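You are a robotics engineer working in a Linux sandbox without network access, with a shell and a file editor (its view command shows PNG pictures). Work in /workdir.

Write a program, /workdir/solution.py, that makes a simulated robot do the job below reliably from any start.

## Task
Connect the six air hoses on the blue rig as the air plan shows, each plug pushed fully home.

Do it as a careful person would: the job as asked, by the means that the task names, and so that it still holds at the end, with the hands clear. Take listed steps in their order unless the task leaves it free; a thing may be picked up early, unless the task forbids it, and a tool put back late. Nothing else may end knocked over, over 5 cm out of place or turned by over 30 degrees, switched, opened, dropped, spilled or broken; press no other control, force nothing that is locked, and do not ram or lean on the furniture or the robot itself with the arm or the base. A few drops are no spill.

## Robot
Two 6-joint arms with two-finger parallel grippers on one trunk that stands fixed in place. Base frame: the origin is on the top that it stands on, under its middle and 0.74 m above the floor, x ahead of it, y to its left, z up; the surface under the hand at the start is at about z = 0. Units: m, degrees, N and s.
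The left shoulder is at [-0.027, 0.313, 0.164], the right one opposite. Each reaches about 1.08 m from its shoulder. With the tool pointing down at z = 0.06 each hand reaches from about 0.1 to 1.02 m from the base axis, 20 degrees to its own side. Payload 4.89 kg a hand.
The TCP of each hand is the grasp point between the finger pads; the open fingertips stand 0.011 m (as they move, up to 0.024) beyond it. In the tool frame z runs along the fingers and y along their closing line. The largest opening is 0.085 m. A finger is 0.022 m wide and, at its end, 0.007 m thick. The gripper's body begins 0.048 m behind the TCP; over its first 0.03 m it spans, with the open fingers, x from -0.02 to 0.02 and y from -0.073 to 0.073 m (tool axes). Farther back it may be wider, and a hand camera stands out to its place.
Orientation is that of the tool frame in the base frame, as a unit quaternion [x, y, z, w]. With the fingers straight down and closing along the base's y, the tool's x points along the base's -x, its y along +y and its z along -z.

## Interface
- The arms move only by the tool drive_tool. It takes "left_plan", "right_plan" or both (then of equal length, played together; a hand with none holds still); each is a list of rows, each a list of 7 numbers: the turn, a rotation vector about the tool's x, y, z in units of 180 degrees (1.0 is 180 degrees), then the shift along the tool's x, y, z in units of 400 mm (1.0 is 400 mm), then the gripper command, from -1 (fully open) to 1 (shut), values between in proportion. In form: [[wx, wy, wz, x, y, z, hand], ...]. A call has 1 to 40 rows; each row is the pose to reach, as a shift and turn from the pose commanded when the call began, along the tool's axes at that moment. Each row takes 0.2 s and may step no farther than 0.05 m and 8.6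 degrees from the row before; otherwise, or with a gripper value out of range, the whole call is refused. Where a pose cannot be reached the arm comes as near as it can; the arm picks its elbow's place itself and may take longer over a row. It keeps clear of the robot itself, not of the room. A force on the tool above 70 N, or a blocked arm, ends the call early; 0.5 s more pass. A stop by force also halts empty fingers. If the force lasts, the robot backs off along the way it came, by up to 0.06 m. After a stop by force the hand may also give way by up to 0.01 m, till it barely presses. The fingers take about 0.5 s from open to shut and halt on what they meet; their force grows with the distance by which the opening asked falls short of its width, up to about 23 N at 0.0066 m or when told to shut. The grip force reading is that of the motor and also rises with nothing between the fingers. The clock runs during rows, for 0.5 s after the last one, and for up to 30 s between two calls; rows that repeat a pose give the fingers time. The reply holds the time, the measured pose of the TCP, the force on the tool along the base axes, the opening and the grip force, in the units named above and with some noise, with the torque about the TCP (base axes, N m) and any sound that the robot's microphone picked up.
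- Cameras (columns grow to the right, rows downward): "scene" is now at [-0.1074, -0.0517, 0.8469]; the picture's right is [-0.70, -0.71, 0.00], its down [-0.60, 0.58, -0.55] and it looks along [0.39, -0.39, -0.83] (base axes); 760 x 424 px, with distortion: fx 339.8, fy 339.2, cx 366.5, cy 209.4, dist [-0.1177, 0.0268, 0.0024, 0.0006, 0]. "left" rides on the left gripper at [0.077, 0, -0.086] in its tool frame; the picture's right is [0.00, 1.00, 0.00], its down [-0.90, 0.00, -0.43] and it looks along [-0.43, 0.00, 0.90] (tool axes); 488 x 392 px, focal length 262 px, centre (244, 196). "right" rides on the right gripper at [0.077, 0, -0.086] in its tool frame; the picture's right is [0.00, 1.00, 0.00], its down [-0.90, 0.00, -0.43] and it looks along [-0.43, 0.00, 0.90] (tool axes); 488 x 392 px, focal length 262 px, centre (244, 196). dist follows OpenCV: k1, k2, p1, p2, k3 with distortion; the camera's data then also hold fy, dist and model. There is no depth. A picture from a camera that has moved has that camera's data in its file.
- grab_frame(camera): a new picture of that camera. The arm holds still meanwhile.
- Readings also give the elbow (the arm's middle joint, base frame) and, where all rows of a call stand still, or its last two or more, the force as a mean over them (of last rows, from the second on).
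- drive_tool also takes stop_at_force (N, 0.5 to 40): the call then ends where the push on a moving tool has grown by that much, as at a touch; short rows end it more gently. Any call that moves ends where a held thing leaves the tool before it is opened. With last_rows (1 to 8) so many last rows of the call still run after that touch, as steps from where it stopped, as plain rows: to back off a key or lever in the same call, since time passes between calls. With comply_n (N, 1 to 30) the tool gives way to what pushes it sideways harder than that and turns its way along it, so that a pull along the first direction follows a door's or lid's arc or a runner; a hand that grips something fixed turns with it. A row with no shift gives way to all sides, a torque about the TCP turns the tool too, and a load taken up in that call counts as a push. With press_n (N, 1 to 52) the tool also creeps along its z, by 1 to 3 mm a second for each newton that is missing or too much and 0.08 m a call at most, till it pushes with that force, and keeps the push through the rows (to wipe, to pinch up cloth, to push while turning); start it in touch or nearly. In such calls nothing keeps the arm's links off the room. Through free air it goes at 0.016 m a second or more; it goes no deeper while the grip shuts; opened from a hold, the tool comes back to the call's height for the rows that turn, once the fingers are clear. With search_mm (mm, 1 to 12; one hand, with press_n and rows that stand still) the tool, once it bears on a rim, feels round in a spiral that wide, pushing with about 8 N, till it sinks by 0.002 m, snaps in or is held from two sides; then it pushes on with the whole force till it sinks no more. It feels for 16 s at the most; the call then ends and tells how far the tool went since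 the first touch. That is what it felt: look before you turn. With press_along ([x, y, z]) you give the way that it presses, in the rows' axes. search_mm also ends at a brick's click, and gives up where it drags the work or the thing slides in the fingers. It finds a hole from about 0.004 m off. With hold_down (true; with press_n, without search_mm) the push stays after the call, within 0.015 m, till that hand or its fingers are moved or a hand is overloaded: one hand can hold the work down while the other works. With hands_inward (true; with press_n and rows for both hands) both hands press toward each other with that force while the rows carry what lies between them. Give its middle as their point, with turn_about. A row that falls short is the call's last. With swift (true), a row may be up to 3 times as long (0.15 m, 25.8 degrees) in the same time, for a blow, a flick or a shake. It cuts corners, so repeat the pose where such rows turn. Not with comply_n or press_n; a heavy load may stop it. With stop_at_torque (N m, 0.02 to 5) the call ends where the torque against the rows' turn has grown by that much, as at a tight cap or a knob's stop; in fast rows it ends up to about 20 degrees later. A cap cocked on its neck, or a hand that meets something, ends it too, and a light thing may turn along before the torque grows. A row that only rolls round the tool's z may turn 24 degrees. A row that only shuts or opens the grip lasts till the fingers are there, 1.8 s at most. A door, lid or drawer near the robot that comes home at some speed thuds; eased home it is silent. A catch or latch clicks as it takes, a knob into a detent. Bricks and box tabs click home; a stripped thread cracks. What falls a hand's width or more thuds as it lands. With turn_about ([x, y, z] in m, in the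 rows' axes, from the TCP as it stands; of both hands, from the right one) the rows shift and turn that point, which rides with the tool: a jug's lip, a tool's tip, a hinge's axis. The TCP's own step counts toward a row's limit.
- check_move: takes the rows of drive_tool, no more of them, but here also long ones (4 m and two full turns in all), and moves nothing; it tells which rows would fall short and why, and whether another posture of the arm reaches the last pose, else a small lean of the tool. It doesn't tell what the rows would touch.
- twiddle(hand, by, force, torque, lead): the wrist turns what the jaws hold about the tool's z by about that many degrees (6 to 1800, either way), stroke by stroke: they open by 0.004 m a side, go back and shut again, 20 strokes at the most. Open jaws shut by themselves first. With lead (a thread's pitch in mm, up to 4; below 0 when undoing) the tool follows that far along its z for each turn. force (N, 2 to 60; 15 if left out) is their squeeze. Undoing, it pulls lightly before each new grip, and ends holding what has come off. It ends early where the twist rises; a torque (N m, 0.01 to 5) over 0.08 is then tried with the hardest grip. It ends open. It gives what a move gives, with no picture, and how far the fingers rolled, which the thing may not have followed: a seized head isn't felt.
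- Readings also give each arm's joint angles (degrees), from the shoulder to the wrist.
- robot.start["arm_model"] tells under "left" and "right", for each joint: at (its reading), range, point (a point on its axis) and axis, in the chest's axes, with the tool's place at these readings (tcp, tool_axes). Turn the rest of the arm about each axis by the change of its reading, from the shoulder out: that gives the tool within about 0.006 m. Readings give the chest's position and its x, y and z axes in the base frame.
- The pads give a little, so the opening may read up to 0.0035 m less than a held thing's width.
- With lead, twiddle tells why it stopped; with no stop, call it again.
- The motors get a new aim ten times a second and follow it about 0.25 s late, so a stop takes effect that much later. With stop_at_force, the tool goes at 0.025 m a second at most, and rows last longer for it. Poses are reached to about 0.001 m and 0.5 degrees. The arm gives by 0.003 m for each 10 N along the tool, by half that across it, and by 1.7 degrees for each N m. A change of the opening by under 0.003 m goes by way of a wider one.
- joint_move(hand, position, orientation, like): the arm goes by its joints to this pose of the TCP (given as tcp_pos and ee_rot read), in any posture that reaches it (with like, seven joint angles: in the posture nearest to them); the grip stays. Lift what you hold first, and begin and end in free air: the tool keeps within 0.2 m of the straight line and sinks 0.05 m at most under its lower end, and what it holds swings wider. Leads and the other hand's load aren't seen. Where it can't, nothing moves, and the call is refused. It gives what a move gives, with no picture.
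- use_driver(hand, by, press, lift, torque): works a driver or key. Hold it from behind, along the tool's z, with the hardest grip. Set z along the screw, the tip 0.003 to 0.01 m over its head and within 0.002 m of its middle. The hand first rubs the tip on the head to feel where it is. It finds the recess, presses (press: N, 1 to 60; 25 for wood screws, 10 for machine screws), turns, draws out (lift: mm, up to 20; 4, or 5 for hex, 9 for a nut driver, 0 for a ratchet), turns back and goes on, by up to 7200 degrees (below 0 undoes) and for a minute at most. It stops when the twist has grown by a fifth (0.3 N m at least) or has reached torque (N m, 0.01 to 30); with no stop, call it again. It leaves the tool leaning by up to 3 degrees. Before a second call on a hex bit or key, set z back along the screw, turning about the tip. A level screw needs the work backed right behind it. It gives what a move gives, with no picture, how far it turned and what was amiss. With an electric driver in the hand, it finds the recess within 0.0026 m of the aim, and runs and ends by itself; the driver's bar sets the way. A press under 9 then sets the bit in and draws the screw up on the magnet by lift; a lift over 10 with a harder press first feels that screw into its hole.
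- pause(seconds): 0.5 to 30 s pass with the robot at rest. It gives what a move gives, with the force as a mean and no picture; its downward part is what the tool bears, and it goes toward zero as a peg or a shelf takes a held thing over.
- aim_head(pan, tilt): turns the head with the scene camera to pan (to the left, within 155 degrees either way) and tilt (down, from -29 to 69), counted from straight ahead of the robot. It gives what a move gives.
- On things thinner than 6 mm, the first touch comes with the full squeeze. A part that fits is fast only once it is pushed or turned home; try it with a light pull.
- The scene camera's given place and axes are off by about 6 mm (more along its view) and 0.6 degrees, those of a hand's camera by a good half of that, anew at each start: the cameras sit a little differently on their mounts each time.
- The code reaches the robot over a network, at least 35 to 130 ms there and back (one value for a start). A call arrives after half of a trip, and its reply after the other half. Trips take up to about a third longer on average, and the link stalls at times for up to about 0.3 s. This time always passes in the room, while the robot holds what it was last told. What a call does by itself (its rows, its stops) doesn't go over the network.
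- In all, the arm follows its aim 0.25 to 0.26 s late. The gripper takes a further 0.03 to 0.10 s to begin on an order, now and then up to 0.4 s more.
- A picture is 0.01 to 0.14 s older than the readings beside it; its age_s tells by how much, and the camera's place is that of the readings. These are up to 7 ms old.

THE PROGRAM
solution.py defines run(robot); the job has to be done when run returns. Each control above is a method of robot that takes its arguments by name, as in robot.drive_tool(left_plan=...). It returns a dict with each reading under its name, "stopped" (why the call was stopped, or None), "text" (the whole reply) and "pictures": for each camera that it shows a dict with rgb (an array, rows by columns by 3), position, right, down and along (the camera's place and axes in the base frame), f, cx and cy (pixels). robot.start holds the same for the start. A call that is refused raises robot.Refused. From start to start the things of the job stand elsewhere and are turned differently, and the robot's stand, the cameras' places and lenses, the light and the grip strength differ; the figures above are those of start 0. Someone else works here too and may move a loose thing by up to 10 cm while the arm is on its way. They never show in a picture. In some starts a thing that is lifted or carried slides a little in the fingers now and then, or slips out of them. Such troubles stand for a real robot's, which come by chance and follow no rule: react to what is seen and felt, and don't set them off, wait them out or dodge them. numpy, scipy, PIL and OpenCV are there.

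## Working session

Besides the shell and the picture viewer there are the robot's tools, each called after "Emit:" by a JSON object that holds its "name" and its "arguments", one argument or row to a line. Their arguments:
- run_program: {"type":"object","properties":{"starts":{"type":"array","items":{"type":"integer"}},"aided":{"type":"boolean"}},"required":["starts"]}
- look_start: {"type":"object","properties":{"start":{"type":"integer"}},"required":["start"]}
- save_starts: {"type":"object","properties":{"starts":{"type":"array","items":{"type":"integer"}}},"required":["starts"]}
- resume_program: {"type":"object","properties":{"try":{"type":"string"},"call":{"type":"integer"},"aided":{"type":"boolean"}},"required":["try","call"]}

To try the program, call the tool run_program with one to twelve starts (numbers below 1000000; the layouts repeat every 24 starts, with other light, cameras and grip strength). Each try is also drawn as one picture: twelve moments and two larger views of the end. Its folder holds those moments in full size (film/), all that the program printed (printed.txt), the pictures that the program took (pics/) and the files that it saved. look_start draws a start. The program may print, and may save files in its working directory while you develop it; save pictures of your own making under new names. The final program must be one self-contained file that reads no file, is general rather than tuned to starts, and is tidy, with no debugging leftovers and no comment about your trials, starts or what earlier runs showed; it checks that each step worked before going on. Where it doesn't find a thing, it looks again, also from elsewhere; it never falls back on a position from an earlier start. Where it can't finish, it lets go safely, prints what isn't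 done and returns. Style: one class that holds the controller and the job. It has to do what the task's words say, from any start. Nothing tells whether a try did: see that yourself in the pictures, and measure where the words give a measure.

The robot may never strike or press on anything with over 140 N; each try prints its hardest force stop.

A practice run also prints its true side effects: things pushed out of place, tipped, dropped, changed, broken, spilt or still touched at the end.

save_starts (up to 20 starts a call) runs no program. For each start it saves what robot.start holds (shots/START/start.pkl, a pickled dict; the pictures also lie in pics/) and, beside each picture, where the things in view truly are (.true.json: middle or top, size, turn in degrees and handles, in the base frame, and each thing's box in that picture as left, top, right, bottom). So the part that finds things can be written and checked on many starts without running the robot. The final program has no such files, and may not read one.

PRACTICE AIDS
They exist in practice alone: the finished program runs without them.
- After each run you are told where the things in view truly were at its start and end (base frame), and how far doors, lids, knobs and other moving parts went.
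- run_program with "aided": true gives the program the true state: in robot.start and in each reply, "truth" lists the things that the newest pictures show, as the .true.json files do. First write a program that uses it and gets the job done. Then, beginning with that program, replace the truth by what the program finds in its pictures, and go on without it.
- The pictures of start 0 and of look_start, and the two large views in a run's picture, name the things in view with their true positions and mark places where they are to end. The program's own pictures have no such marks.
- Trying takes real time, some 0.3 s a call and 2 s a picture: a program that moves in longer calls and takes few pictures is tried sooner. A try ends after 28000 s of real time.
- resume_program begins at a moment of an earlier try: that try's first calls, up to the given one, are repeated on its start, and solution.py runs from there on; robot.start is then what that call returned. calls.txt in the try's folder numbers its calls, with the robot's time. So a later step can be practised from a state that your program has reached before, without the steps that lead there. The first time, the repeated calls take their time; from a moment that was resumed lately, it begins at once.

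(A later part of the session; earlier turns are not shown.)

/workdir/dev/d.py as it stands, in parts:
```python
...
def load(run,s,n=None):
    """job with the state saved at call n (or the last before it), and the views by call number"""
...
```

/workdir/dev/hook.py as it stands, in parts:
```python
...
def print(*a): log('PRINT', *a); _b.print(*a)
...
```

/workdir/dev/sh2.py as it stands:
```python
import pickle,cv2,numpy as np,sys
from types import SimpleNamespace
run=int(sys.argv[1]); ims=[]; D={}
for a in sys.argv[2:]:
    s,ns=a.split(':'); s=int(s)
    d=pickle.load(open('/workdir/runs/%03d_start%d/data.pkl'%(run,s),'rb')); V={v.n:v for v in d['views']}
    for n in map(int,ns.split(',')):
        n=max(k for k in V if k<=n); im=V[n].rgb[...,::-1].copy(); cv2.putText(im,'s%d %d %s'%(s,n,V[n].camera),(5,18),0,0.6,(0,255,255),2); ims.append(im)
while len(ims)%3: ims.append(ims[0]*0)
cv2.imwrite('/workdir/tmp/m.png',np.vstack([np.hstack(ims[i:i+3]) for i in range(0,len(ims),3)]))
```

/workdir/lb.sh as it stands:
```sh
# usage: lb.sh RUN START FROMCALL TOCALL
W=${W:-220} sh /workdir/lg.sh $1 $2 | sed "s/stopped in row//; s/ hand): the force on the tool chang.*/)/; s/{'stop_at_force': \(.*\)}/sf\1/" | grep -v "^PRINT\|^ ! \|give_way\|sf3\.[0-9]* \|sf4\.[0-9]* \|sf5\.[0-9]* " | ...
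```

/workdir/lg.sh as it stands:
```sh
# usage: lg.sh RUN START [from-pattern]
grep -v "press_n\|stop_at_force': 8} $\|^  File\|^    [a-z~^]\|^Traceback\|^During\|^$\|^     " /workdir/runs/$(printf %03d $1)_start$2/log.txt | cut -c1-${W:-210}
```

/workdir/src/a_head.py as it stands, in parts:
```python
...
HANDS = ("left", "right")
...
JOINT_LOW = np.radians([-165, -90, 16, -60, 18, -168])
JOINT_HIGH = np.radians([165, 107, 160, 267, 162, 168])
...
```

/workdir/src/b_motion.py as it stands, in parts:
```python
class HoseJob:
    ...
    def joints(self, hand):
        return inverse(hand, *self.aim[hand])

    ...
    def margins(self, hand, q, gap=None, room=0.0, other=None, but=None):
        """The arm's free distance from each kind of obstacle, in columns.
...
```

View /workdir/tmp/m.png

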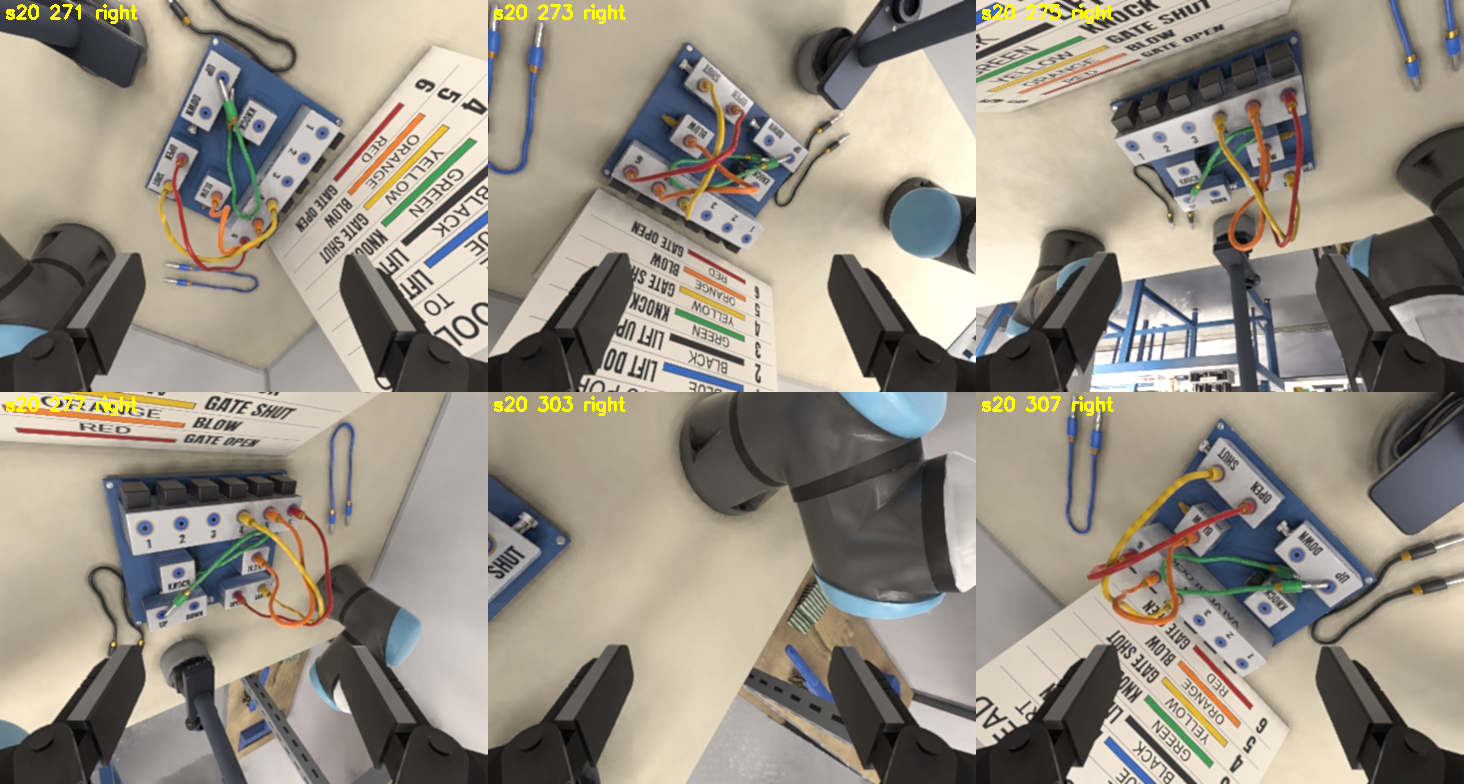

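```bash
cd /workdir; for s in 0 3 5 8 10 11 12 15 16 18 19 20; do grep -A1 -B2 "^NOSNAP" runs/043_start$s/log.txt | grep -v "^--\|^   #" | sed "s/stopped in row.*//; s/^/s$s /" | cut -c1-330; done | grep -v "^s[0-9]*   carry" | head -90
```

```text
s0 PRESS h 19.9 F0 [-0.5, 0.3, 1.1] -> went 13.5 F [0.5, -0.5, 0.5] False True
s0 NOSNAP 5 r sleeve lean40 f-1 c0.04 from333 model shoulder [-0.0004  0.0006  0.0063] F [0.5, -0.5, 0.5] T [0.0, -0.03, 0.01] 
s0     pic 94 true [[0.067, 0.141, 0.17, 87.0, 88], [-0.021, 0.09, 0.032, -13.0, 24]]
s3 PRESS h 22.7 F0 [-1.3, 3.7, 13.2] -> went 28.5 F [2.6, 6.0, 16.5] False False
s3 NOSNAP LIFT DOWN l sleeve lean48 f+1 c0.83 UNREADY from64 model shoulder [ 0.0021  0.0012 -0.0056] F [2.6, 6.0, 16.5] T [-0.18, -0.22, 0.15] None
s3     pic 381 true [[0.011, -0.009, 0.007, 23.0, 67], [0.158, 0.065, 0.027, 7.0, 1]]
s5 PECK 5 r sleeve lean40 f-1 c0.34 from13 False [[-0.9, 0.4, 2.8], [-0.9, -0.6, 2.9], [-0.4, 0.2, 2.6], [-0.1, 0.1, 2.6], [-1.6, -0.9, 3.1], [-1.2, -0.9, 3.3], [-3.0, 0.5, 2.9], [-2.7, 0.4, 2.9], [2.6, -0.8, 3.0], [-6.3, 0.6, 3.0], [-4.4, -1.5, 2.9], [5.6, -0.3, 3.0], [3.0, 2.0, 2.9], [-9.3, 0.2, 2.9], [0.5, -3.1, 2.6], [-8.0, 
s5 NOSNAP 5 r sleeve lean40 f-1 c0.34 from13 model shoulder [-0.0027  0.008   0.027 ] F [0.1, 0.3, 1.7] T [0.01, -0.01, -0.04] 
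s5     pic 79 true [[0.027, 0.17, 0.124, 130.0, 21], [-0.005, 0.013, 0.03, 24.0, 19]]
s5 PECK 5 r sleeve lean40 f-1 c0.34 UNREADY from13 False [[-0.7, 0.9, 3.0], [-0.5, 0.8, 3.2], [-1.0, -1.0, 2.6], [-0.7, -1.3, 2.7], [0.1, 0.4, 3.1], [0.4, 0.3, 3.2], [-3.3, 1.2, 3.0], [-3.0, 1.0, 3.1], [3.0, -0.6, 3.0], [-6.0, 0.3, 3.2], [-4.0, -2.1, 3.3], [6.0, 0.2, 3.5], [3.6, 1.7, 3.3], [-8.2, 0.3, 3.5], [-6.8, -1.9, 3.5], [8
s5 NOSNAP 5 r sleeve lean40 f-1 c0.34 UNREADY from13 model shoulder [-0.0054 -0.0063  0.0267] F [-0.6, -0.8, 1.7] T [0.0, -0.01, 0.02] 
s5     pic 99 true [[-0.031, 0.128, 0.147, 103.0, 39], [-0.0, -0.002, 0.029, -56.0, 20]]
s8 PRESS h 23.8 F0 [-0.5, 1.4, 3.7] -> went 28.7 F [0.4, 1.6, 9.0] False False
s8 NOSNAP KNOCK l sleeve lean62 f+1 c0.45 from4 model shoulder [ 0.0007 -0.0007 -0.0047] F [0.4, 1.6, 9.0] T [-0.36, -0.09, 0.09] None
s8     pic 352 true [[0.171, -0.027, 0.142, -110.0, 83], [-0.001, -0.016, 0.008, 173.0, 69]]
s8 PECK KNOCK l sleeve lean62 f+1 c0.45 UNREADY from4 True [[-0.5, 0.6, 7.9]] alpha 14/1.0
s8 PRESS h 15.6 F0 [-0.1, 0.2, 0.2] -> went 19.9 F [-0.5, 0.9, 8.2] False False
s8 NOSNAP KNOCK l sleeve lean62 f+1 c0.45 UNREADY from4 model shoulder [ 0.0014 -0.0009 -0.0041] F [-0.5, 0.9, 8.2] T [-0.28, 0.06, -0.05] None
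s8     pic 359 true [[0.183, -0.066, 0.216, -128.0, 98], [-0.001, -0.016, 0.008, 173.0, 68]]
s10 PRESS h 17.2 F0 [0.8, 3.3, 5.9] -> went 23.0 F [-0.8, 1.5, 5.9] False False
s10 NOSNAP GATE OPEN l sleeve lean48 f+1 c0.26 from359 model shoulder [ 0.0003  0.0002 -0.0057] F [-0.8, 1.5, 5.9] T [-0.16, 0.02, -0.04] None
s10     pic 205 true []
s10 PECK GATE OPEN l sleeve lean48 f+1 c0.26 UNREADY from359 True [[-1.0, 0.3, 8.5]] alpha -25/1.0
s10 PRESS h 16.2 F0 [0.6, -0.2, 0.1] -> went 22.0 F [-0.8, 0.9, 3.4] False False
s10 NOSNAP GATE OPEN l sleeve lean48 f+1 c0.26 UNREADY from359 model shoulder [ 0.0002 -0.0002 -0.0057] F [-0.8, 0.9, 3.4] T [-0.13, 0.13, 0.0] None
s10     pic 212 true []
s11 PRESS h 16.9 F0 [-2.7, -1.2, 3.6] -> went 14.6 F [-2.8, -0.8, -0.7] False True
s11 NOSNAP 1 r sleeve lean48 f+1 c0.57 from337 model shoulder [-0.0003 -0.0006  0.0023] F [-2.8, -0.8, -0.7] T [-0.17, 0.14, 0.04] 
s11     pic 364 true [[0.067, 0.121, 0.128, 104.0, 33], [-0.001, -0.0, 0.007, 17.0, 0]]
s11 PRESS h 2.3 F0 [-0.5, 1.1, 1.3] -> went 3.8 F [-4.4, -1.9, 13.3] False False
s11 NOSNAP 1 r sleeve lean48 f+1 c0.57 from337 model shoulder [-0.      0.0006 -0.0022] F [-4.4, -1.9, 13.3] T [0.14, 0.19, 0.11] None
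s11     pic 369 true [[0.067, 0.121, 0.128, 105.0, 33], [-0.001, -0.0, 0.004, 16.0, 1]]
s11 PECK 1 r sleeve lean48 f+1 c0.57 UNREADY from337 True [[-2.2, 1.3, 5.5]] alpha -160/0.5
s11 PRESS h 16.6 F0 [1.5, 0.0, -0.4] -> went 19.4 F [-0.5, -3.5, 10.6] False False
s11 NOSNAP 1 r sleeve lean48 f+1 c0.57 UNREADY from337 model shoulder [-0.0001  0.0001 -0.0026] F [-0.5, -3.5, 10.6] T [-0.22, -0.17, -0.07] None
s11     pic 376 true [[0.116, 0.065, 0.213, 125.0, 84], [-0.001, -0.0, 0.003, -114.0, 1]]
s11 PECK LIFT UP r sleeve lean40 f+1 c1.17 from22 False [[-1.4, 0.5, 1.7], [-1.0, 0.5, 1.7], [-0.1, -0.1, 1.7], [0.1, -0.1, 1.8], [-0.6, -1.8, 1.7], [-1.6, -1.6, 2.1], [-4.9, -0.4, 2.0], [3.6, 0.5, 2.2], [2.1, -1.5, 2.5], [4.5, -1.2, 2.6], [6.9, -0.3, 2.9], [5.4, 1.4, 2.9], [-8.0, -0.6, 2.8], [-7.6, 1.3, 2.9], [-9.6, 1.6, 3.0]] 
s11 NOSNAP LIFT UP r sleeve lean40 f+1 c1.17 from22 model shoulder [-0.0033 -0.0092  0.027 ] F [-1.2, 1.0, 0.4] T [-0.04, -0.01, -0.01] 
s11     pic 513 true [[0.0, -0.003, 0.028, 100.0, 21], [-0.071, 0.081, 0.252, -172.0, 88]]
s11 PRESS h 22.9 F0 [-0.8, -0.6, 0.1] -> went 26.1 F [6.4, -2.4, 8.5] False False
s11 NOSNAP LIFT UP r sleeve lean40 f+1 c1.17 UNREADY from22 model shoulder [ 0.0038  0.0005 -0.0032] F [6.4, -2.4, 8.5] T [-0.1, -0.21, -0.01] None
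s11     pic 530 true [[0.014, 0.012, 0.005, 104.0, 52], [-0.119, 0.14, 0.188, 169.0, 119]]
s15 PECK 2 l sleeve lean30 f-1 c0.71 from352 False [[-1.1, -1.1, 0.7], [-0.0, -0.1, -0.9], [-2.2, -0.1, -1.2], [-0.3, -2.7, -0.7], [3.4, -0.1, -0.3], [-5.3, 0.3, -1.1], [5.5, -0.6, -0.2], [5.5, 1.7, 0.3], [5.1, 2.2, 0.6], [3.2, 1.9, 0.2], [6.9, -0.6, -0.3], [-7.8, 0.7, -0.6], [0.4, 1.6, 0.1]] alpha 22/1.0
s15 NOSNAP 2 l sleeve lean30 f-1 c0.71 from352 model shoulder [0.0018 0.0003 0.03  ] F [-0.6, 0.5, 2.5] T [0.09, 0.04, -0.01] 
s15     pic 462 true [[0.002, 0.002, 0.031, 177.0, 5], [-0.193, -0.051, 0.175, -92.0, 98]]
s15 PECK 2 l sleeve lean30 f-1 c0.71 UNREADY from352 False [[-0.5, -0.2, -0.4], [-3.6, -0.3, -1.0], [1.8, -0.0, -0.5], [0.2, 2.8, -0.1], [-6.5, -0.7, -0.3], [5.1, -0.9, -0.7], [-2.6, 3.5, 0.0], [-2.0, 1.5, -0.1], [-4.8, 0.9, 0.8], [-6.0, 1.8, -0.6], [3.5, 2.7, 0.0], [-9.0, 0.1, -0.9]] alpha 22/1.0
s15 NOSNAP 2 l sleeve lean30 f-1 c0.71 UNREADY from352 model shoulder [ 0.0001 -0.0091  0.0309] F [0.9, 1.1, 3.1] T [0.03, 0.06, -0.02] 
s15     pic 478 true [[-0.0, -0.007, 0.032, 177.0, 5], [-0.0, -0.079, 0.227, -102.0, 77]]
s15 PRESS h 17.2 F0 [1.3, -3.4, 1.3] -> went 9.4 F [-0.2, 1.5, 2.0] False True
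s15 NOSNAP 2 l sleeve lean62 f+1 c1.02 from158 model shoulder [ 0.0006 -0.      0.0079] F [-0.2, 1.5, 2.0] T [0.03, 0.15, -0.12] 
s15     pic 537 true [[-0.0, -0.001, 0.012, -174.0, 2], [-0.164, -0.07, 0.186, -175.0, 76]]
s15 PRESS h 7.8 F0 [0.4, -0.4, 1.1] -> went 7.5 F [1.7, 2.9, 14.2] False False
s15 NOSNAP 2 l sleeve lean62 f+1 c1.02 from158 model shoulder [ 0.0007 -0.     -0.0008] F [1.7, 2.9, 14.2] T [0.12, 0.09, -0.01] None
s15     pic 542 true [[-0.0, -0.0, 0.005, -174.0, 1], [-0.164, -0.07, 0.186, -175.0, 76]]
s15 PECK 2 l sleeve lean62 f+1 c1.02 UNREADY from158 True [[-1.1, -0.5, 6.9]] alpha 81/0.6
s15 PRESS h 15.8 F0 [0.2, 0.5, 1.4] -> went 17.5 F [-1.1, 1.1, 11.8] False False
s15 NOSNAP 2 l sleeve lean62 f+1 c1.02 UNREADY from158 model shoulder [ 0.0003 -0.0003 -0.0015] F [-1.1, 1.1, 11.8] T [-0.08, -0.03, 0.02] None
s15     pic 549 true [[-0.0, -0.0, 0.004, -94.0, 1], [0.043, -0.132, 0.215, -144.0, 65]]
s16 PRESS h 19.6 F0 [0.9, 6.6, 11.8] -> went 4.0 F [1.5, 5.8, 1.4] False True
s16 NOSNAP 4 l sleeve lean62 f+1 c1.78 from58 model shoulder [0.0009 0.0019 0.0157] F [1.5, 5.8, 1.4] T [0.01, 0.11, -0.04] 
s16     pic 551 true [[-0.035, -0.061, 0.184, 153.0, 67], [-0.0, -0.001, 0.016, 44.0, 3]]
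s20 PRESS h 17.3 F0 [3.0, -0.4, 3.2] -> went 22.5 F [2.5, 2.1, 6.7] False False
s20 NOSNAP 5 r sleeve lean40 f+1 c0.91 from23 model shoulder [ 0.0013  0.0004 -0.0049] F [2.5, 2.1, 6.7] T [-0.06, -0.26, 0.17] None
s20     pic 71 true [[0.014, -0.009, 0.007, -122.0, 64], [0.148, -0.112, 0.209, -77.0, 89]]
s20 PECK BLOW r sleeve lean40 f+1 c0.91 UNREADY from23 True [[-0.6, 0.6, 8.1]] alpha 16/1.0
s20 PRESS h 16.3 F0 [-0.7, -1.2, 0.3] -> went 22.2 F [1.4, -1.0, 4.5] False False
s20 NOSNAP BLOW r sleeve lean40 f+1 c0.91 UNREADY from23 model shoulder [-0.0006  0.0006 -0.0058] F [1.4, -1.0, 4.5] T [0.25, 0.16, -0.12] None
s20     pic 79 true [[-0.011, 0.013, 0.009, 44.0, 71], [0.107, 0.085, 0.133, -92.0, 70]]
s20 PECK LIFT UP l sleeve lean48 f+1 c1.25 from341 True [[-1.2, -0.1, 0.5], [0.7, -0.3, 0.3], [-3.8, 0.4, 0.1], [3.9, 0.1, 0.1], [-6.7, 0.3, 7.7]] alpha -96/1.0
s20 PRESS h 17.2 F0 [-0.6, -1.3, 2.1] -> went 11.9 F [2.2, 0.9, 1.7] False True
s20 NOSNAP LIFT UP l sleeve lean48 f+1 c1.25 from341 model shoulder [-0.0003 -0.0009  0.0052] F [2.2, 0.9, 1.7] T [-0.03, -0.08, 0.01] 
s20     pic 484 true [[-0.0, -0.0, 0.007, 143.0, 1], [0.017, -0.091, 0.223, -56.0, 106]]
s20 PRESS h 5.3 F0 [-0.2, -0.6, -0.1] -> went 1.3 F [0.8, 0.9, 0.4] False True
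s20 NOSNAP LIFT UP l sleeve lean48 f+1 c1.25 from341 model shoulder [-0.0003 -0.0005  0.0033] F [0.8, 0.9, 0.4] T [0.06, -0.16, 0.03] 
s20     pic 489 true [[-0.0, -0.0, 0.004, 145.0, 1], [0.017, -0.09, 0.223, -56.0, 106]]
```

```bash
cd /workdir; python3 dev/sh2.py 43 5:79 11:513,530,364 8:352 20:71,484 15:462,537
```

```text
(no output)
```

View /workdir/tmp/m.png

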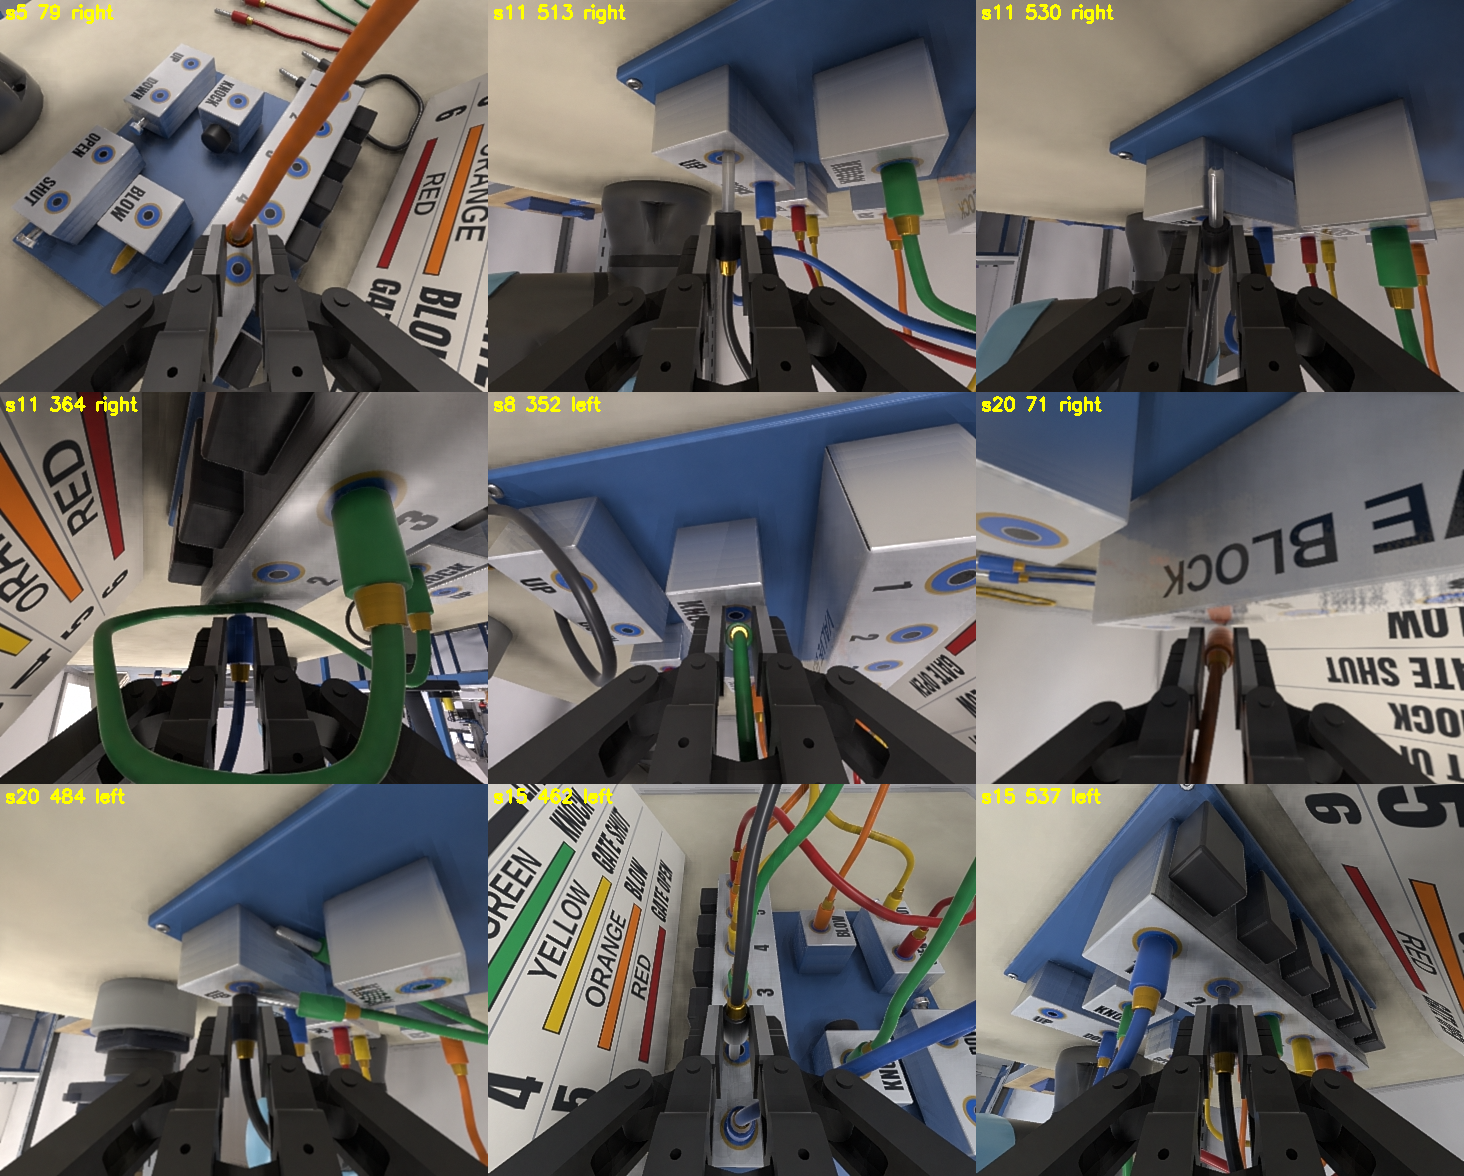

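```bash
cd /workdir; W=190 sh lb.sh 43 19 330 560 | grep -v "choose_pick\|PECK\|PRESS\|find_plugs" | head -90
```

```text
   #330 right rows 4 t 1352 F [-1.7, -1.7, 3.4] gap 0.014 sf15 
  push_home #331 GATE OPEN True (0 s)
== inspect #334
CHECK [] views [336, 338, 340, 342] ['orange 0.003/0.028', 'yellow 0.014/0.002', 'red 0.017/0.103']
== green #342 t 1380
  sight_lying #347 under [] truth [[0.138, -0.083, 0.007, -59.0, 90], [0.163, -0.122, 0.007, -58.0, 90]] (13 s)
  take #352 l sleeve lean48 f+1 c0.05 from31 gap 0.0139 (0 s)
== green #352 t 1419
  carry #354 c0.58 (0 of 16)  l [0.405 0.1   0.398] [-0.57 -0.82 -0.01] twist 0 (0 s)
  sight_plug #358 [356, 358] truth [[0.405, 0.1, 0.398, -35.0, 91], [0.48, 0.142, 0.177, 43.0, 25]] (2 s)
  offer inward z -0.46 error [ 0.002 -0.003 -0.005] angle 2 2
  take #363 r stem lean0 f+1 c0.23 from253 gap 0.0063 (0 s)
== green #363 t 1490
  carry #365 c0.24 (0 of 100) ('3',) l [ 0.423 -0.338  0.169] [-0.  0. -1.] r [ 0.536 -0.429  0.253] [ 0.07 -0.81 -0.58] twist -9 (2 s)
   #368 left rows 3 t 1528 F [-1.3, 1.1, 5.0] gap 0.0139 sf15 
  push_home #369 3 True (0 s)
== green #372 t 1541
  carry #374 c1.19 (0 of 16)  r [ 0.505 -0.377  0.216] [ 0.25 -0.94 -0.22] twist -4 (0 s)
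  sight_plug #380 [377, 380] truth [[0.423, -0.338, 0.071, 153.0, 1], [0.504, -0.378, 0.217, 23.0, 76]] (1 s)
  offer inward z 0.80 error [-0.    -0.003  0.003] angle 4 2
  take #386 l sleeve lean40 f+1 c1.05 from105 gap 0.0139 (0 s)
== green #389 t 1588
  carry #392 c0.58 (0 of 16) ('KNOCK',) l [ 0.343 -0.29   0.153] [-0. -0. -1.] twist -59 (1 s)
   #398 left rows 4 t 1625 F [2.7, 2.8, 4.2] gap 0.0139 sf15 
  push_home #399 KNOCK True (0 s)
== inspect #402
CHECK [] views [404, 406, 408, 410] ['orange 0.005/0.028', 'yellow 0.015/0.002', 'red 0.013/0.103', 'green 0.012/0.007']
== blue #410 t 1653
  sight_lying #415 under [] truth [[0.173, -0.5, 0.007, -105.0, 90], [0.162, -0.545, 0.007, -104.0, 90]] (10 s)
  take #420 r sleeve lean48 f+1 c0.60 from346 gap 0.0141 (0 s)
== blue #420 t 1691
  carry #422 c1.30 (0 of 16)  r [ 0.445 -0.059  0.522] [-0.15  0.99 -0.07] twist 0 (1 s)
  sight_plug #426 [424, 426] truth [[0.487, -0.131, 0.326, 135.0, 38], [0.445, -0.06, 0.522, -169.0, 88]] (2 s)
  offer inward z -0.62 error [0.056 0.013 0.012] angle 18 2
  take #432 l stem lean20 f+1 c0.99 from183 gap 0.006 (0 s)
== blue #432 t 1771
  carry #433 c1.31 (0 of 100) ('1',) r [ 0.424 -0.25   0.171] [ 0. -0. -1.] l [ 0.302 -0.234  0.165] [-0.59 -0.09 -0.8 ] twist -123 (0 s)
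   #438 right rows 4 t 1801 F [-2.3, 0.2, 3.2] gap 0.0141 sf15 
  push_home #439 1 True (0 s)
== blue #442 t 1813
  carry #444 c1.93 (0 of 16)  l [ 0.224 -0.22   0.186] [-0.98 -0.18 -0.06] twist -111 (0 s)
  sight_plug #446 None truth [[0.226, -0.22, 0.186, 99.0, 87], [0.423, -0.25, 0.071, 148.0, 1]] (346 s)
  search_held #448 True (88 s)
 !!  no place to look from
== blue #448 t 1880
  carry #450 c1.85 (0 of 16)  l [ 0.308 -0.307  0.283] [-0.65 -0.55 -0.52] twist -31 (0 s)
  sight_plug #452 None truth [[0.309, -0.307, 0.284, 84.0, 58], [0.423, -0.25, 0.071, 147.0, 0]] (380 s)
  search_held #454 True (101 s)
  sight_plug #456 None truth [[0.309, -0.307, 0.284, 83.0, 58], [0.423, -0.25, 0.071, 147.0, 0]] (393 s)
 !!  the offered blue plug was not seen
== blue #456 t 2015
  carry #458 c1.95 (0 of 16)  l [ 0.251 -0.274  0.211] [-0.88 -0.42 -0.24] twist -67 (0 s)
  sight_plug #460 None truth [[0.252, -0.274, 0.211, 102.0, 76], [0.423, -0.25, 0.071, 147.0, 0]] (367 s)
  search_held #464 True (66 s)
 !!  no place to look from
== blue #464 t 2150
  carry #466 c1.95 (0 of 16)  l [ 0.23  -0.319  0.182] [-0.59  0.13 -0.8 ] twist -69 (0 s)
  sight_plug #468 None truth [[0.231, -0.319, 0.182, 62.0, 38], [0.423, -0.25, 0.071, 146.0, 1]] (355 s)
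  search_held #470 True (89 s)
  sight_plug #472 None truth [[0.231, -0.319, 0.183, 61.0, 38], [0.423, -0.25, 0.071, 146.0, 1]] (404 s)
  give_up #477 left (0 s)
  set_down #477  (0 s)
 !!  the offered blue plug was not seen
== blue #477 t 2320
  sight_plug #494 [490, 494] truth [[0.369, -0.234, 0.035, 139.0, 31], [0.423, -0.25, 0.071, 146.0, 1]] (1 s)
  take #500 l sleeve lean30 f-1 c0.67 from175 gap 0.0141 (1 s)
== blue #500 t 2386
   #503 left rows 22 t 2420 F [3.0, 0.1, -1.1] gap 0.0141 sf10 
  carry #503 c2.44 (0 of 3) ('LIFT DOWN',) l [ 0.267 -0.315  0.143] [-0. -0. -1.] twist -198 (17 s)
   #508 left rows 4 t 2433 F [0.1, 0.1, 4.1] gap 0.0137 sf15 
  push_home #509 LIFT DOWN True (0 s)
   #510 left rows 2 t 2438 F [2.53, -1.61, 2.09] gap 0.0228  
   #512 left rows 13 t 2444 F [-1.4, -4.9, 0.3] gap 0.0229 sf8 [' 9 (left)
== inspect #514
CHECK [] views [516, 518, 520, 522] ['orange 0.003/0.028', 'yellow 0.014/0.002', 'red 0.014/0.103', 'green 0.012/0.007', 'blue 0.009/0.064']
== black #522 t 2466
  sight_lying #528 under [] truth [[0.326, -0.124, 0.007, -87.0, 90], [0.328, -0.167, 0.007, -90.0, 90]] (14 s)
  take #533 l sleeve lean55 f+1 c0.93 from3 gap 0.0139 (0 s)
== black #533 t 2510
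  carry #535 c1.52 (0 of 16)  l [0.282 0.083 0.411] [-0.23 -0.96  0.13] twist 0 (0 s)
  sight_plug #549 [537, 540, 543, 549] truth [[0.283, 0.084, 0.412, -20.0, 98], [0.329, 0.144, 0.176, 70.0, 26]] (7 s)
  offer inward z -0.68 error [ 0.004 -0.006 -0.004] angle 2 4
  take #554 r stem lean20 f+1 c1.30 from324 gap 0.0058 (0 s)
== black #554 t 2614
  carry #556 c1.05 (0 of 100) ('2',) l [ 0.423 -0.295  0.17 ] [ 0.  0. -1.] r [ 0.526 -0.371  0.277] [-0.11 -0.98 -0.18] twist 1 (0 s)
   #559 left rows 3 t 2649 F [-0.7, 1.3, 5.1] gap 0.0139 sf15 
  push_home #560 2 True (0 s)
```

```bash
cd /workdir; cat > tmp/z3.py <<'EOF'
exec(open('dev/d.py').read())
for n in (432,442,448,456,563):
    j,V=load(43,19,n)
    print(n,[ (h,np.degrees(j.joints(h)).round(), j.aim[h][0].round(3)) for h in HANDS], {h:np.degrees(q).round() for h,q in j.parking.items()}, {h:np.degrees(j.refused[h]).round().tolist() for h in HANDS})
    for h in HANDS: print('   ',h,j.margins(h,j.joints(h),room=0.02).round(3))
EOF
python3 tmp/z3.py; W=250 sh lb.sh 43 19 560 600 | grep -v "choose_pick\|PECK\|PRESS\|find_plugs" | head -30
```

```text
432 [('left', array([ 58.,  23.,  99., 169., 142.,  -5.]), array([ 0.471, -0.12 ,  0.316])), ('right', array([  3., -18.,  93.,  93.,  43.,  80.]), array([ 0.442, -0.091,  0.54 ]))] {'left': array([  0., -10.,  60.,  50.,  90.,   0.]), 'right': array([-100.,  -10.,   60.,   50.,   90.,    0.])} {'left': [], 'right': []}
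    left [0.253 0.233 0.097 0.096 0.221 0.469 0.166 0.058 0.036 4.36  0.249 0.233 0.213 0.091 0.086 0.013]
    right [ 0.514  0.468  0.132  0.096  0.229  0.041  0.38   0.143  0.169  4.765  0.479  0.494  0.448  0.126  0.086 -0.014]
442 [('left', array([ 56.,  27., 120., 200.,  81.,  32.]), array([ 0.286, -0.224,  0.159])), ('right', array([ 28.,  26.,  78.,  65., 111., 155.]), array([ 0.486, -0.143,  0.216]))] {'left': array([  0., -10.,  60.,  50.,  90.,   0.]), 'right': array([-100.,  -10.,   60.,   50.,   90.,    0.])} {'left': [], 'right': []}
    left [ 0.126  0.089  0.034  0.097  0.379  0.449  0.229  0.107  0.129  4.317  0.085  0.106  0.069  0.028  0.087 -0.025]
    right [0.192 0.152 0.157 0.097 0.103 0.144 0.091 0.131 0.083 4.539 0.141 0.172 0.132 0.15  0.087 0.045]
448 [('left', array([ 48.,  25., 125., 205.,  44.,  68.]), array([ 0.208, -0.209,  0.192])), ('right', array([-65., -25.,  99.,  32.,  70.,  86.]), array([ 0.309, -0.438,  0.422]))] {'left': array([  0., -10.,  60.,  50.,  90.,   0.]), 'right': array([-100.,  -10.,   60.,   50.,   90.,    0.])} {'left': [], 'right': []}
    left [0.115 0.128 0.062 0.032 0.359 0.417 0.312 0.182 0.158 4.346 0.163 0.095 0.108 0.055 0.022 0.015]
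    right [0.391 0.331 0.14  0.032 0.211 0.173 0.258 0.106 0.119 5.048 0.305 0.371 0.311 0.133 0.022 0.131]
456 [('left', array([ 54.,  45., 101., 245.,  65.,  56.]), array([ 0.292, -0.302,  0.271])), ('right', array([-94., -21., 113.,  22.,  76., -35.]), array([ 0.248, -0.484,  0.373]))] {'left': array([  0., -10.,  60.,  50.,  90.,   0.]), 'right': array([-100.,  -10.,   60.,   50.,   90.,    0.])} {'left': [], 'right': []}
    left [ 0.045  0.124  0.073  0.017  0.302  0.413  0.199  0.14   0.126  4.27   0.133  0.025  0.104  0.066  0.007 -0.04 ]
    right [0.344 0.301 0.189 0.017 0.117 0.13  0.245 0.019 0.055 5.148 0.27  0.324 0.281 0.182 0.007 0.124]
563 [('left', array([ 37.,  22.,  94., 134.,  59., -58.]), array([ 0.441, -0.189,  0.219])), ('right', array([ -7., -15., 121., 129., 100., -86.]), array([ 0.518, -0.385,  0.289]))] {'left': array([  0., -10.,  60.,  50.,  90.,   0.]), 'right': array([-100.,  -10.,   60.,   50.,   90.,    0.])} {'left': [], 'right': []}
    left [0.194 0.13  0.145 0.124 0.2   0.62  0.121 0.152 0.161 4.51  0.107 0.174 0.11  0.138 0.114 0.001]
    right [ 0.261  0.205  0.125  0.124  0.166  0.069  0.091  0.069  0.11   4.737  0.181  0.241  0.185  0.118  0.114 -0.025]
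  push_home #560 2 True (0 s)
== black #563 t 2662
  carry #565 c1.70 (0 of 16)  r [ 0.471 -0.503  0.188] [-0.   -0.93 -0.37] twist -1 (1 s)
  sight_plug #567 None truth [[0.423, -0.294, 0.071, 174.0, 1], [0.471, -0.502, 0.188, -3.0, 69]] (3 s)
  search_held #567 False (0 s)
 !!  the offered black plug was not seen
== black #567 t 2684
  carry #568 c1.98 (1 of 16)  r [ 0.526 -0.469  0.211] [ 0.34 -0.89 -0.31] twist 17 (3 s)
 !!  no place to look from
== black #568 t 2698
  carry #570 c2.21 (2 of 16)  r [ 0.251 -0.299  0.211] [-0.34 -0.87 -0.37] twist -129 (17 s)
 !!  no place to look from
== black #570 t 2744
   #571 right rows 19 t 2763 F [-2.3, -0.2, -1.0] gap 0.0058 sf10 [' 12 (right)
 !!  the hose was held up on the way
== black #573 t 2770
   #574 right rows 6 t 2778 F [-3.3, 2.4, -0.2] gap 0.0058 sf10 [' 5 (right)
 !!  the hose was held up on the way
  give_up #581 right (0 s)
  set_down #581  (0 s)
== black #581 t 2801
 !!  the free black plug was not found
== black #591 t 2831
```

```bash
cd /workdir; cat > tmp/z3.py <<'EOF'
exec(open('dev/d.py').read())
for n in (567,591):
    j,V=load(43,19,n)
    print(n,[ (h,np.degrees(j.joints(h)).round(), j.aim[h][0].round(3), j.state[h+'_joint angles']) for h in HANDS],  {h:np.degrees(j.refused[h]).round().tolist() for h in HANDS})
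    for h in HANDS: print('   ',h,j.margins(h,j.joints(h),room=0.02).round(3))
print(np.degrees(JOINT_LOW),np.degrees(JOINT_HIGH))
EOF
python3 tmp/z3.py; sed -n 563,570p runs/043_start19/calls.txt;  W=190 sh lb.sh 43 12 60 330 | grep -v "PECK\|PRESS\|find_plugs" | awk '/^== yellow/{f=1} f' | head -70
```

```text
567 [('left', array([ 56.,  57.,  15.,  95.,  85., 151.]), array([ 0.446, -0.426,  0.332]), [55.9, 56.9, 0.0, 15.6, 95.7, 84.9, 150.6]), ('right', array([ -46.,  -25.,  144.,  145.,   69., -118.]), array([ 0.462, -0.52 ,  0.195]), [-46.3, -24.7, 0.0, 144.4, 145.0, 68.7, -118.4])] {'left': [], 'right': []}
    left [-1. -1. -1. -1. -1. -1. -1. -1. -1. -1. -1. -1. -1. -1. -1. -1.]
    right [ 0.167  0.104  0.104  0.004  0.232  0.153  0.093  0.083  0.155  4.885  0.085  0.147  0.084  0.097 -0.006 -0.025]
591 [('left', array([ 56.,  57.,  15.,  95.,  85., 151.]), array([ 0.446, -0.426,  0.332]), [55.2, 58.2, 0.0, 13.1, 93.6, 84.2, 150.5]), ('right', array([-61., -13., 110.,  55.,  73., -47.]), array([ 0.343, -0.508,  0.288]), [-61.4, -12.8, 0.0, 110.4, 55.2, 72.6, -46.7])] {'left': [], 'right': []}
    left [-1. -1. -1. -1. -1. -1. -1. -1. -1. -1. -1. -1. -1. -1. -1. -1.]
    right [0.247 0.192 0.194 0.041 0.141 0.169 0.258 0.125 0.1   4.986 0.181 0.227 0.172 0.187 0.031 0.04 ]
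[-165.  -90.   16.  -60.   18. -168.] [165. 107. 160. 267. 162. 168.]
563 2661.6 s drive_tool
564 2665.8 s drive_tool
565 2679.0 s drive_tool
566 2684.3 s drive_tool
567 2684.5 s grab_frame
568 2697.8 s drive_tool
569 2739.4 s drive_tool
570 2743.8 s drive_tool
== yellow #128 t 382
  choose_pick #128 yellow r hose lean48 f+1 c2.41 UNREADY from16 fitter right (8 s)
  sight_lying #136 under ['blue'] truth [[-0.021, -0.272, 0.007, -72.0, 90], [-0.007, -0.315, 0.007, -73.0, 90]] (25 s)
  choose_pick #136 yellow r hose lean48 f+1 c2.40 UNREADY from11 fitter right (0 s)
  take #144 r hose lean48 f+1 c2.40 UNREADY from11 gap 0.0047 (6 s)
== yellow #144 t 461
  carry #146 c1.06 (0 of 16)  r [0.304 0.354 0.536] [-0.78  0.62  0.03] twist 0 (1 s)
  sight_plug #151 [148, 151] truth [[0.264, 0.392, 0.426, -38.0, 35], [0.316, 0.348, 0.346, -39.0, 20]] (3 s)
  offer inward z 0.00 error [-0.049  0.046 -0.053] angle 9 2
 !!  the yellow hose was missed
== yellow #163 t 573
  carry #165 c0.91 (0 of 16)  r [0.173 0.252 0.444] [-0.73  0.68 -0.04] twist 0 (0 s)
  sight_plug #169 [167, 169] truth [[0.144, 0.286, 0.328, -53.0, 31], [0.178, 0.23, 0.259, -46.0, 19]] (3 s)
  offer inward z 0.00 error [-0.045  0.032 -0.061] angle 10 2
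  take #174 l stem lean20 f+1 c0.77 from201 gap 0.0061 (0 s)
== yellow #174 t 606
  carry #175 c0.85 (0 of 7)  r [ 0.306 -0.231  0.331] [-0.45  0.18 -0.88] l [ 0.238 -0.268  0.475] [-0.95 -0.26  0.2 ] twist -94 (3 s)
  give_up #178 right (0 s)
== yellow #178 t 645
  carry #182 c2.56 (0 of 16)  l [0.131 0.272 0.406] [-0.89  0.45  0.04] twist 0 (1 s)
  sight_plug #187 [185, 187] truth [[0.218, 0.258, 0.189, -151.0, 19], [0.133, 0.273, 0.408, -116.0, 92]] (2 s)
  offer inward z -0.07 error [-0.007 -0.019  0.005] angle 15 2
 !!  the yellow hose was missed
== yellow #196 t 746
  carry #199 c1.31 (0 of 16)  l [0.317 0.392 0.457] [0.49 0.82 0.29] twist 0 (0 s)
  sight_plug #204 [201, 204] truth [[0.296, 0.327, 0.209, 110.0, 21], [0.319, 0.39, 0.458, 158.0, 106]] (2 s)
  offer inward z -0.42 error [-0.014  0.015  0.005] angle 15 2
  take #209 r sleeve lean40 f-1 c0.98 from313 gap 0.0141 (1 s)
== yellow #209 t 817
  carry #210 c0.85 (0 of 100) ('GATE SHUT',) l [0.165 0.018 0.222] [ 0.34  0.58 -0.74] r [ 0.112 -0.1    0.143] [-0.  0. -1.] twist -1 (3 s)
   #213 right rows 5 t 854 F [0.2, -3.4, 0.7] gap 0.0141 sf6 
   #214 right rows 4 t 855 F [-2.7, 1.9, 4.0] gap 0.0141 sf15 
  push_home #215 GATE SHUT True (0 s)
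== yellow #218 t 867
  carry #220 c1.83 (0 of 16)  l [0.159 0.12  0.219] [-0.54  0.84  0.03] twist 35 (0 s)
  sight_plug #226 [223, 226] truth [[0.115, -0.101, 0.045, 100.0, 1], [0.162, 0.12, 0.221, -146.0, 91]] (2 s)
  offer inward z -0.43 error [0.001 0.002 0.001] angle 1 2
  take #232 r sleeve lean30 f-1 c2.86 from243 gap 0.014 (1 s)
== yellow #235 t 921
   #237 right rows 40 t 948 F [-2.4, -3.8, 0.4] gap 0.014 sf10 [' 24 (right)
   #239 right rows 13 t 957 F [0.2, 0.5, -0.2] gap 0.014 sf8 ['pop']
 !!  the hose was held up on the way
== yellow #239 t 957
  carry #240 c0.51 (0 of 4) ('4',) r [ 0.272 -0.032  0.172] [-0.   -0.01 -1.  ] twist -75 (0 s)
   #243 right rows 8 t 972 F [1.5, 0.0, 2.0] gap 0.014 sf6 [' 3 (right)
   #245 right rows 8 t 976 F [1.3, 0.1, 0.2] gap 0.014 sf6 [' 4 (right)
   #247 right rows 8 t 980 F [0.6, 0.1, 0.6] gap 0.014 sf6 [' 3 (right)
   #252 right rows 5 t 992 F [1.8, 2.2, 2.9] gap 0.014 sf15 
  push_home #253 4 True (0 s)
== inspect #256
CHECK ['GATE SHUT'] views [258, 260, 262, 264] ['orange 0.003/0.023']
== yellow #264 t 1021
  choose_pick #264 yellow r sleeve lean30 f-1 c0.55 from330 fitter right (1 s)
  sight_plug #273 None truth [[0.23, -0.048, 0.038, 68.0, 18], [0.273, -0.032, 0.071, 58.0, 1]] (3 s)
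 !!  the free yellow plug was not where it was expected
== yellow #273 t 1056
  choose_pick #282 yellow l hose lean48 f+1 c2.59 UNREADY from123 fitter right (1 s)
  sight_plug #290 [285, 288, 290] truth [[0.23, -0.048, 0.038, 68.0, 18], [0.273, -0.032, 0.071, 58.0, 1]] (4 s)
  choose_pick #290 yellow l hose lean48 f+1 c3.02 UNREADY from95 fitter right (0 s)
 !!  the yellow hose was missed
  set_down #298  (0 s)
== yellow #298 t 1149
  choose_pick #298 yellow l hose lean48 f+1 c3.44 UNREADY from135 fitter right (1 s)
  sight_plug #309 [300, 305, 309] truth [[0.22, -0.025, 0.031, 73.0, 44], [0.273, -0.032, 0.071, 58.0, 1]] (5 s)
  choose_pick #309 yellow l sleeve lean40 f+1 c2.08 from188 fitter left (0 s)
   #313 left rows 8 t 1201 F [-1.4, -0.2, 0.1] gap 0.0257 sf8 [' 7 (left)
 !!  the yellow hose was missed
== yellow #317 t 1211
  choose_pick #317 yellow r sleeve lean25 f+1 c1.55 from141 fitter right (1 s)
  sight_plug #324 [322, 324] truth [[0.22, -0.025, 0.031, 73.0, 44], [0.273, -0.032, 0.071, 58.0, 1]] (1 s)
```

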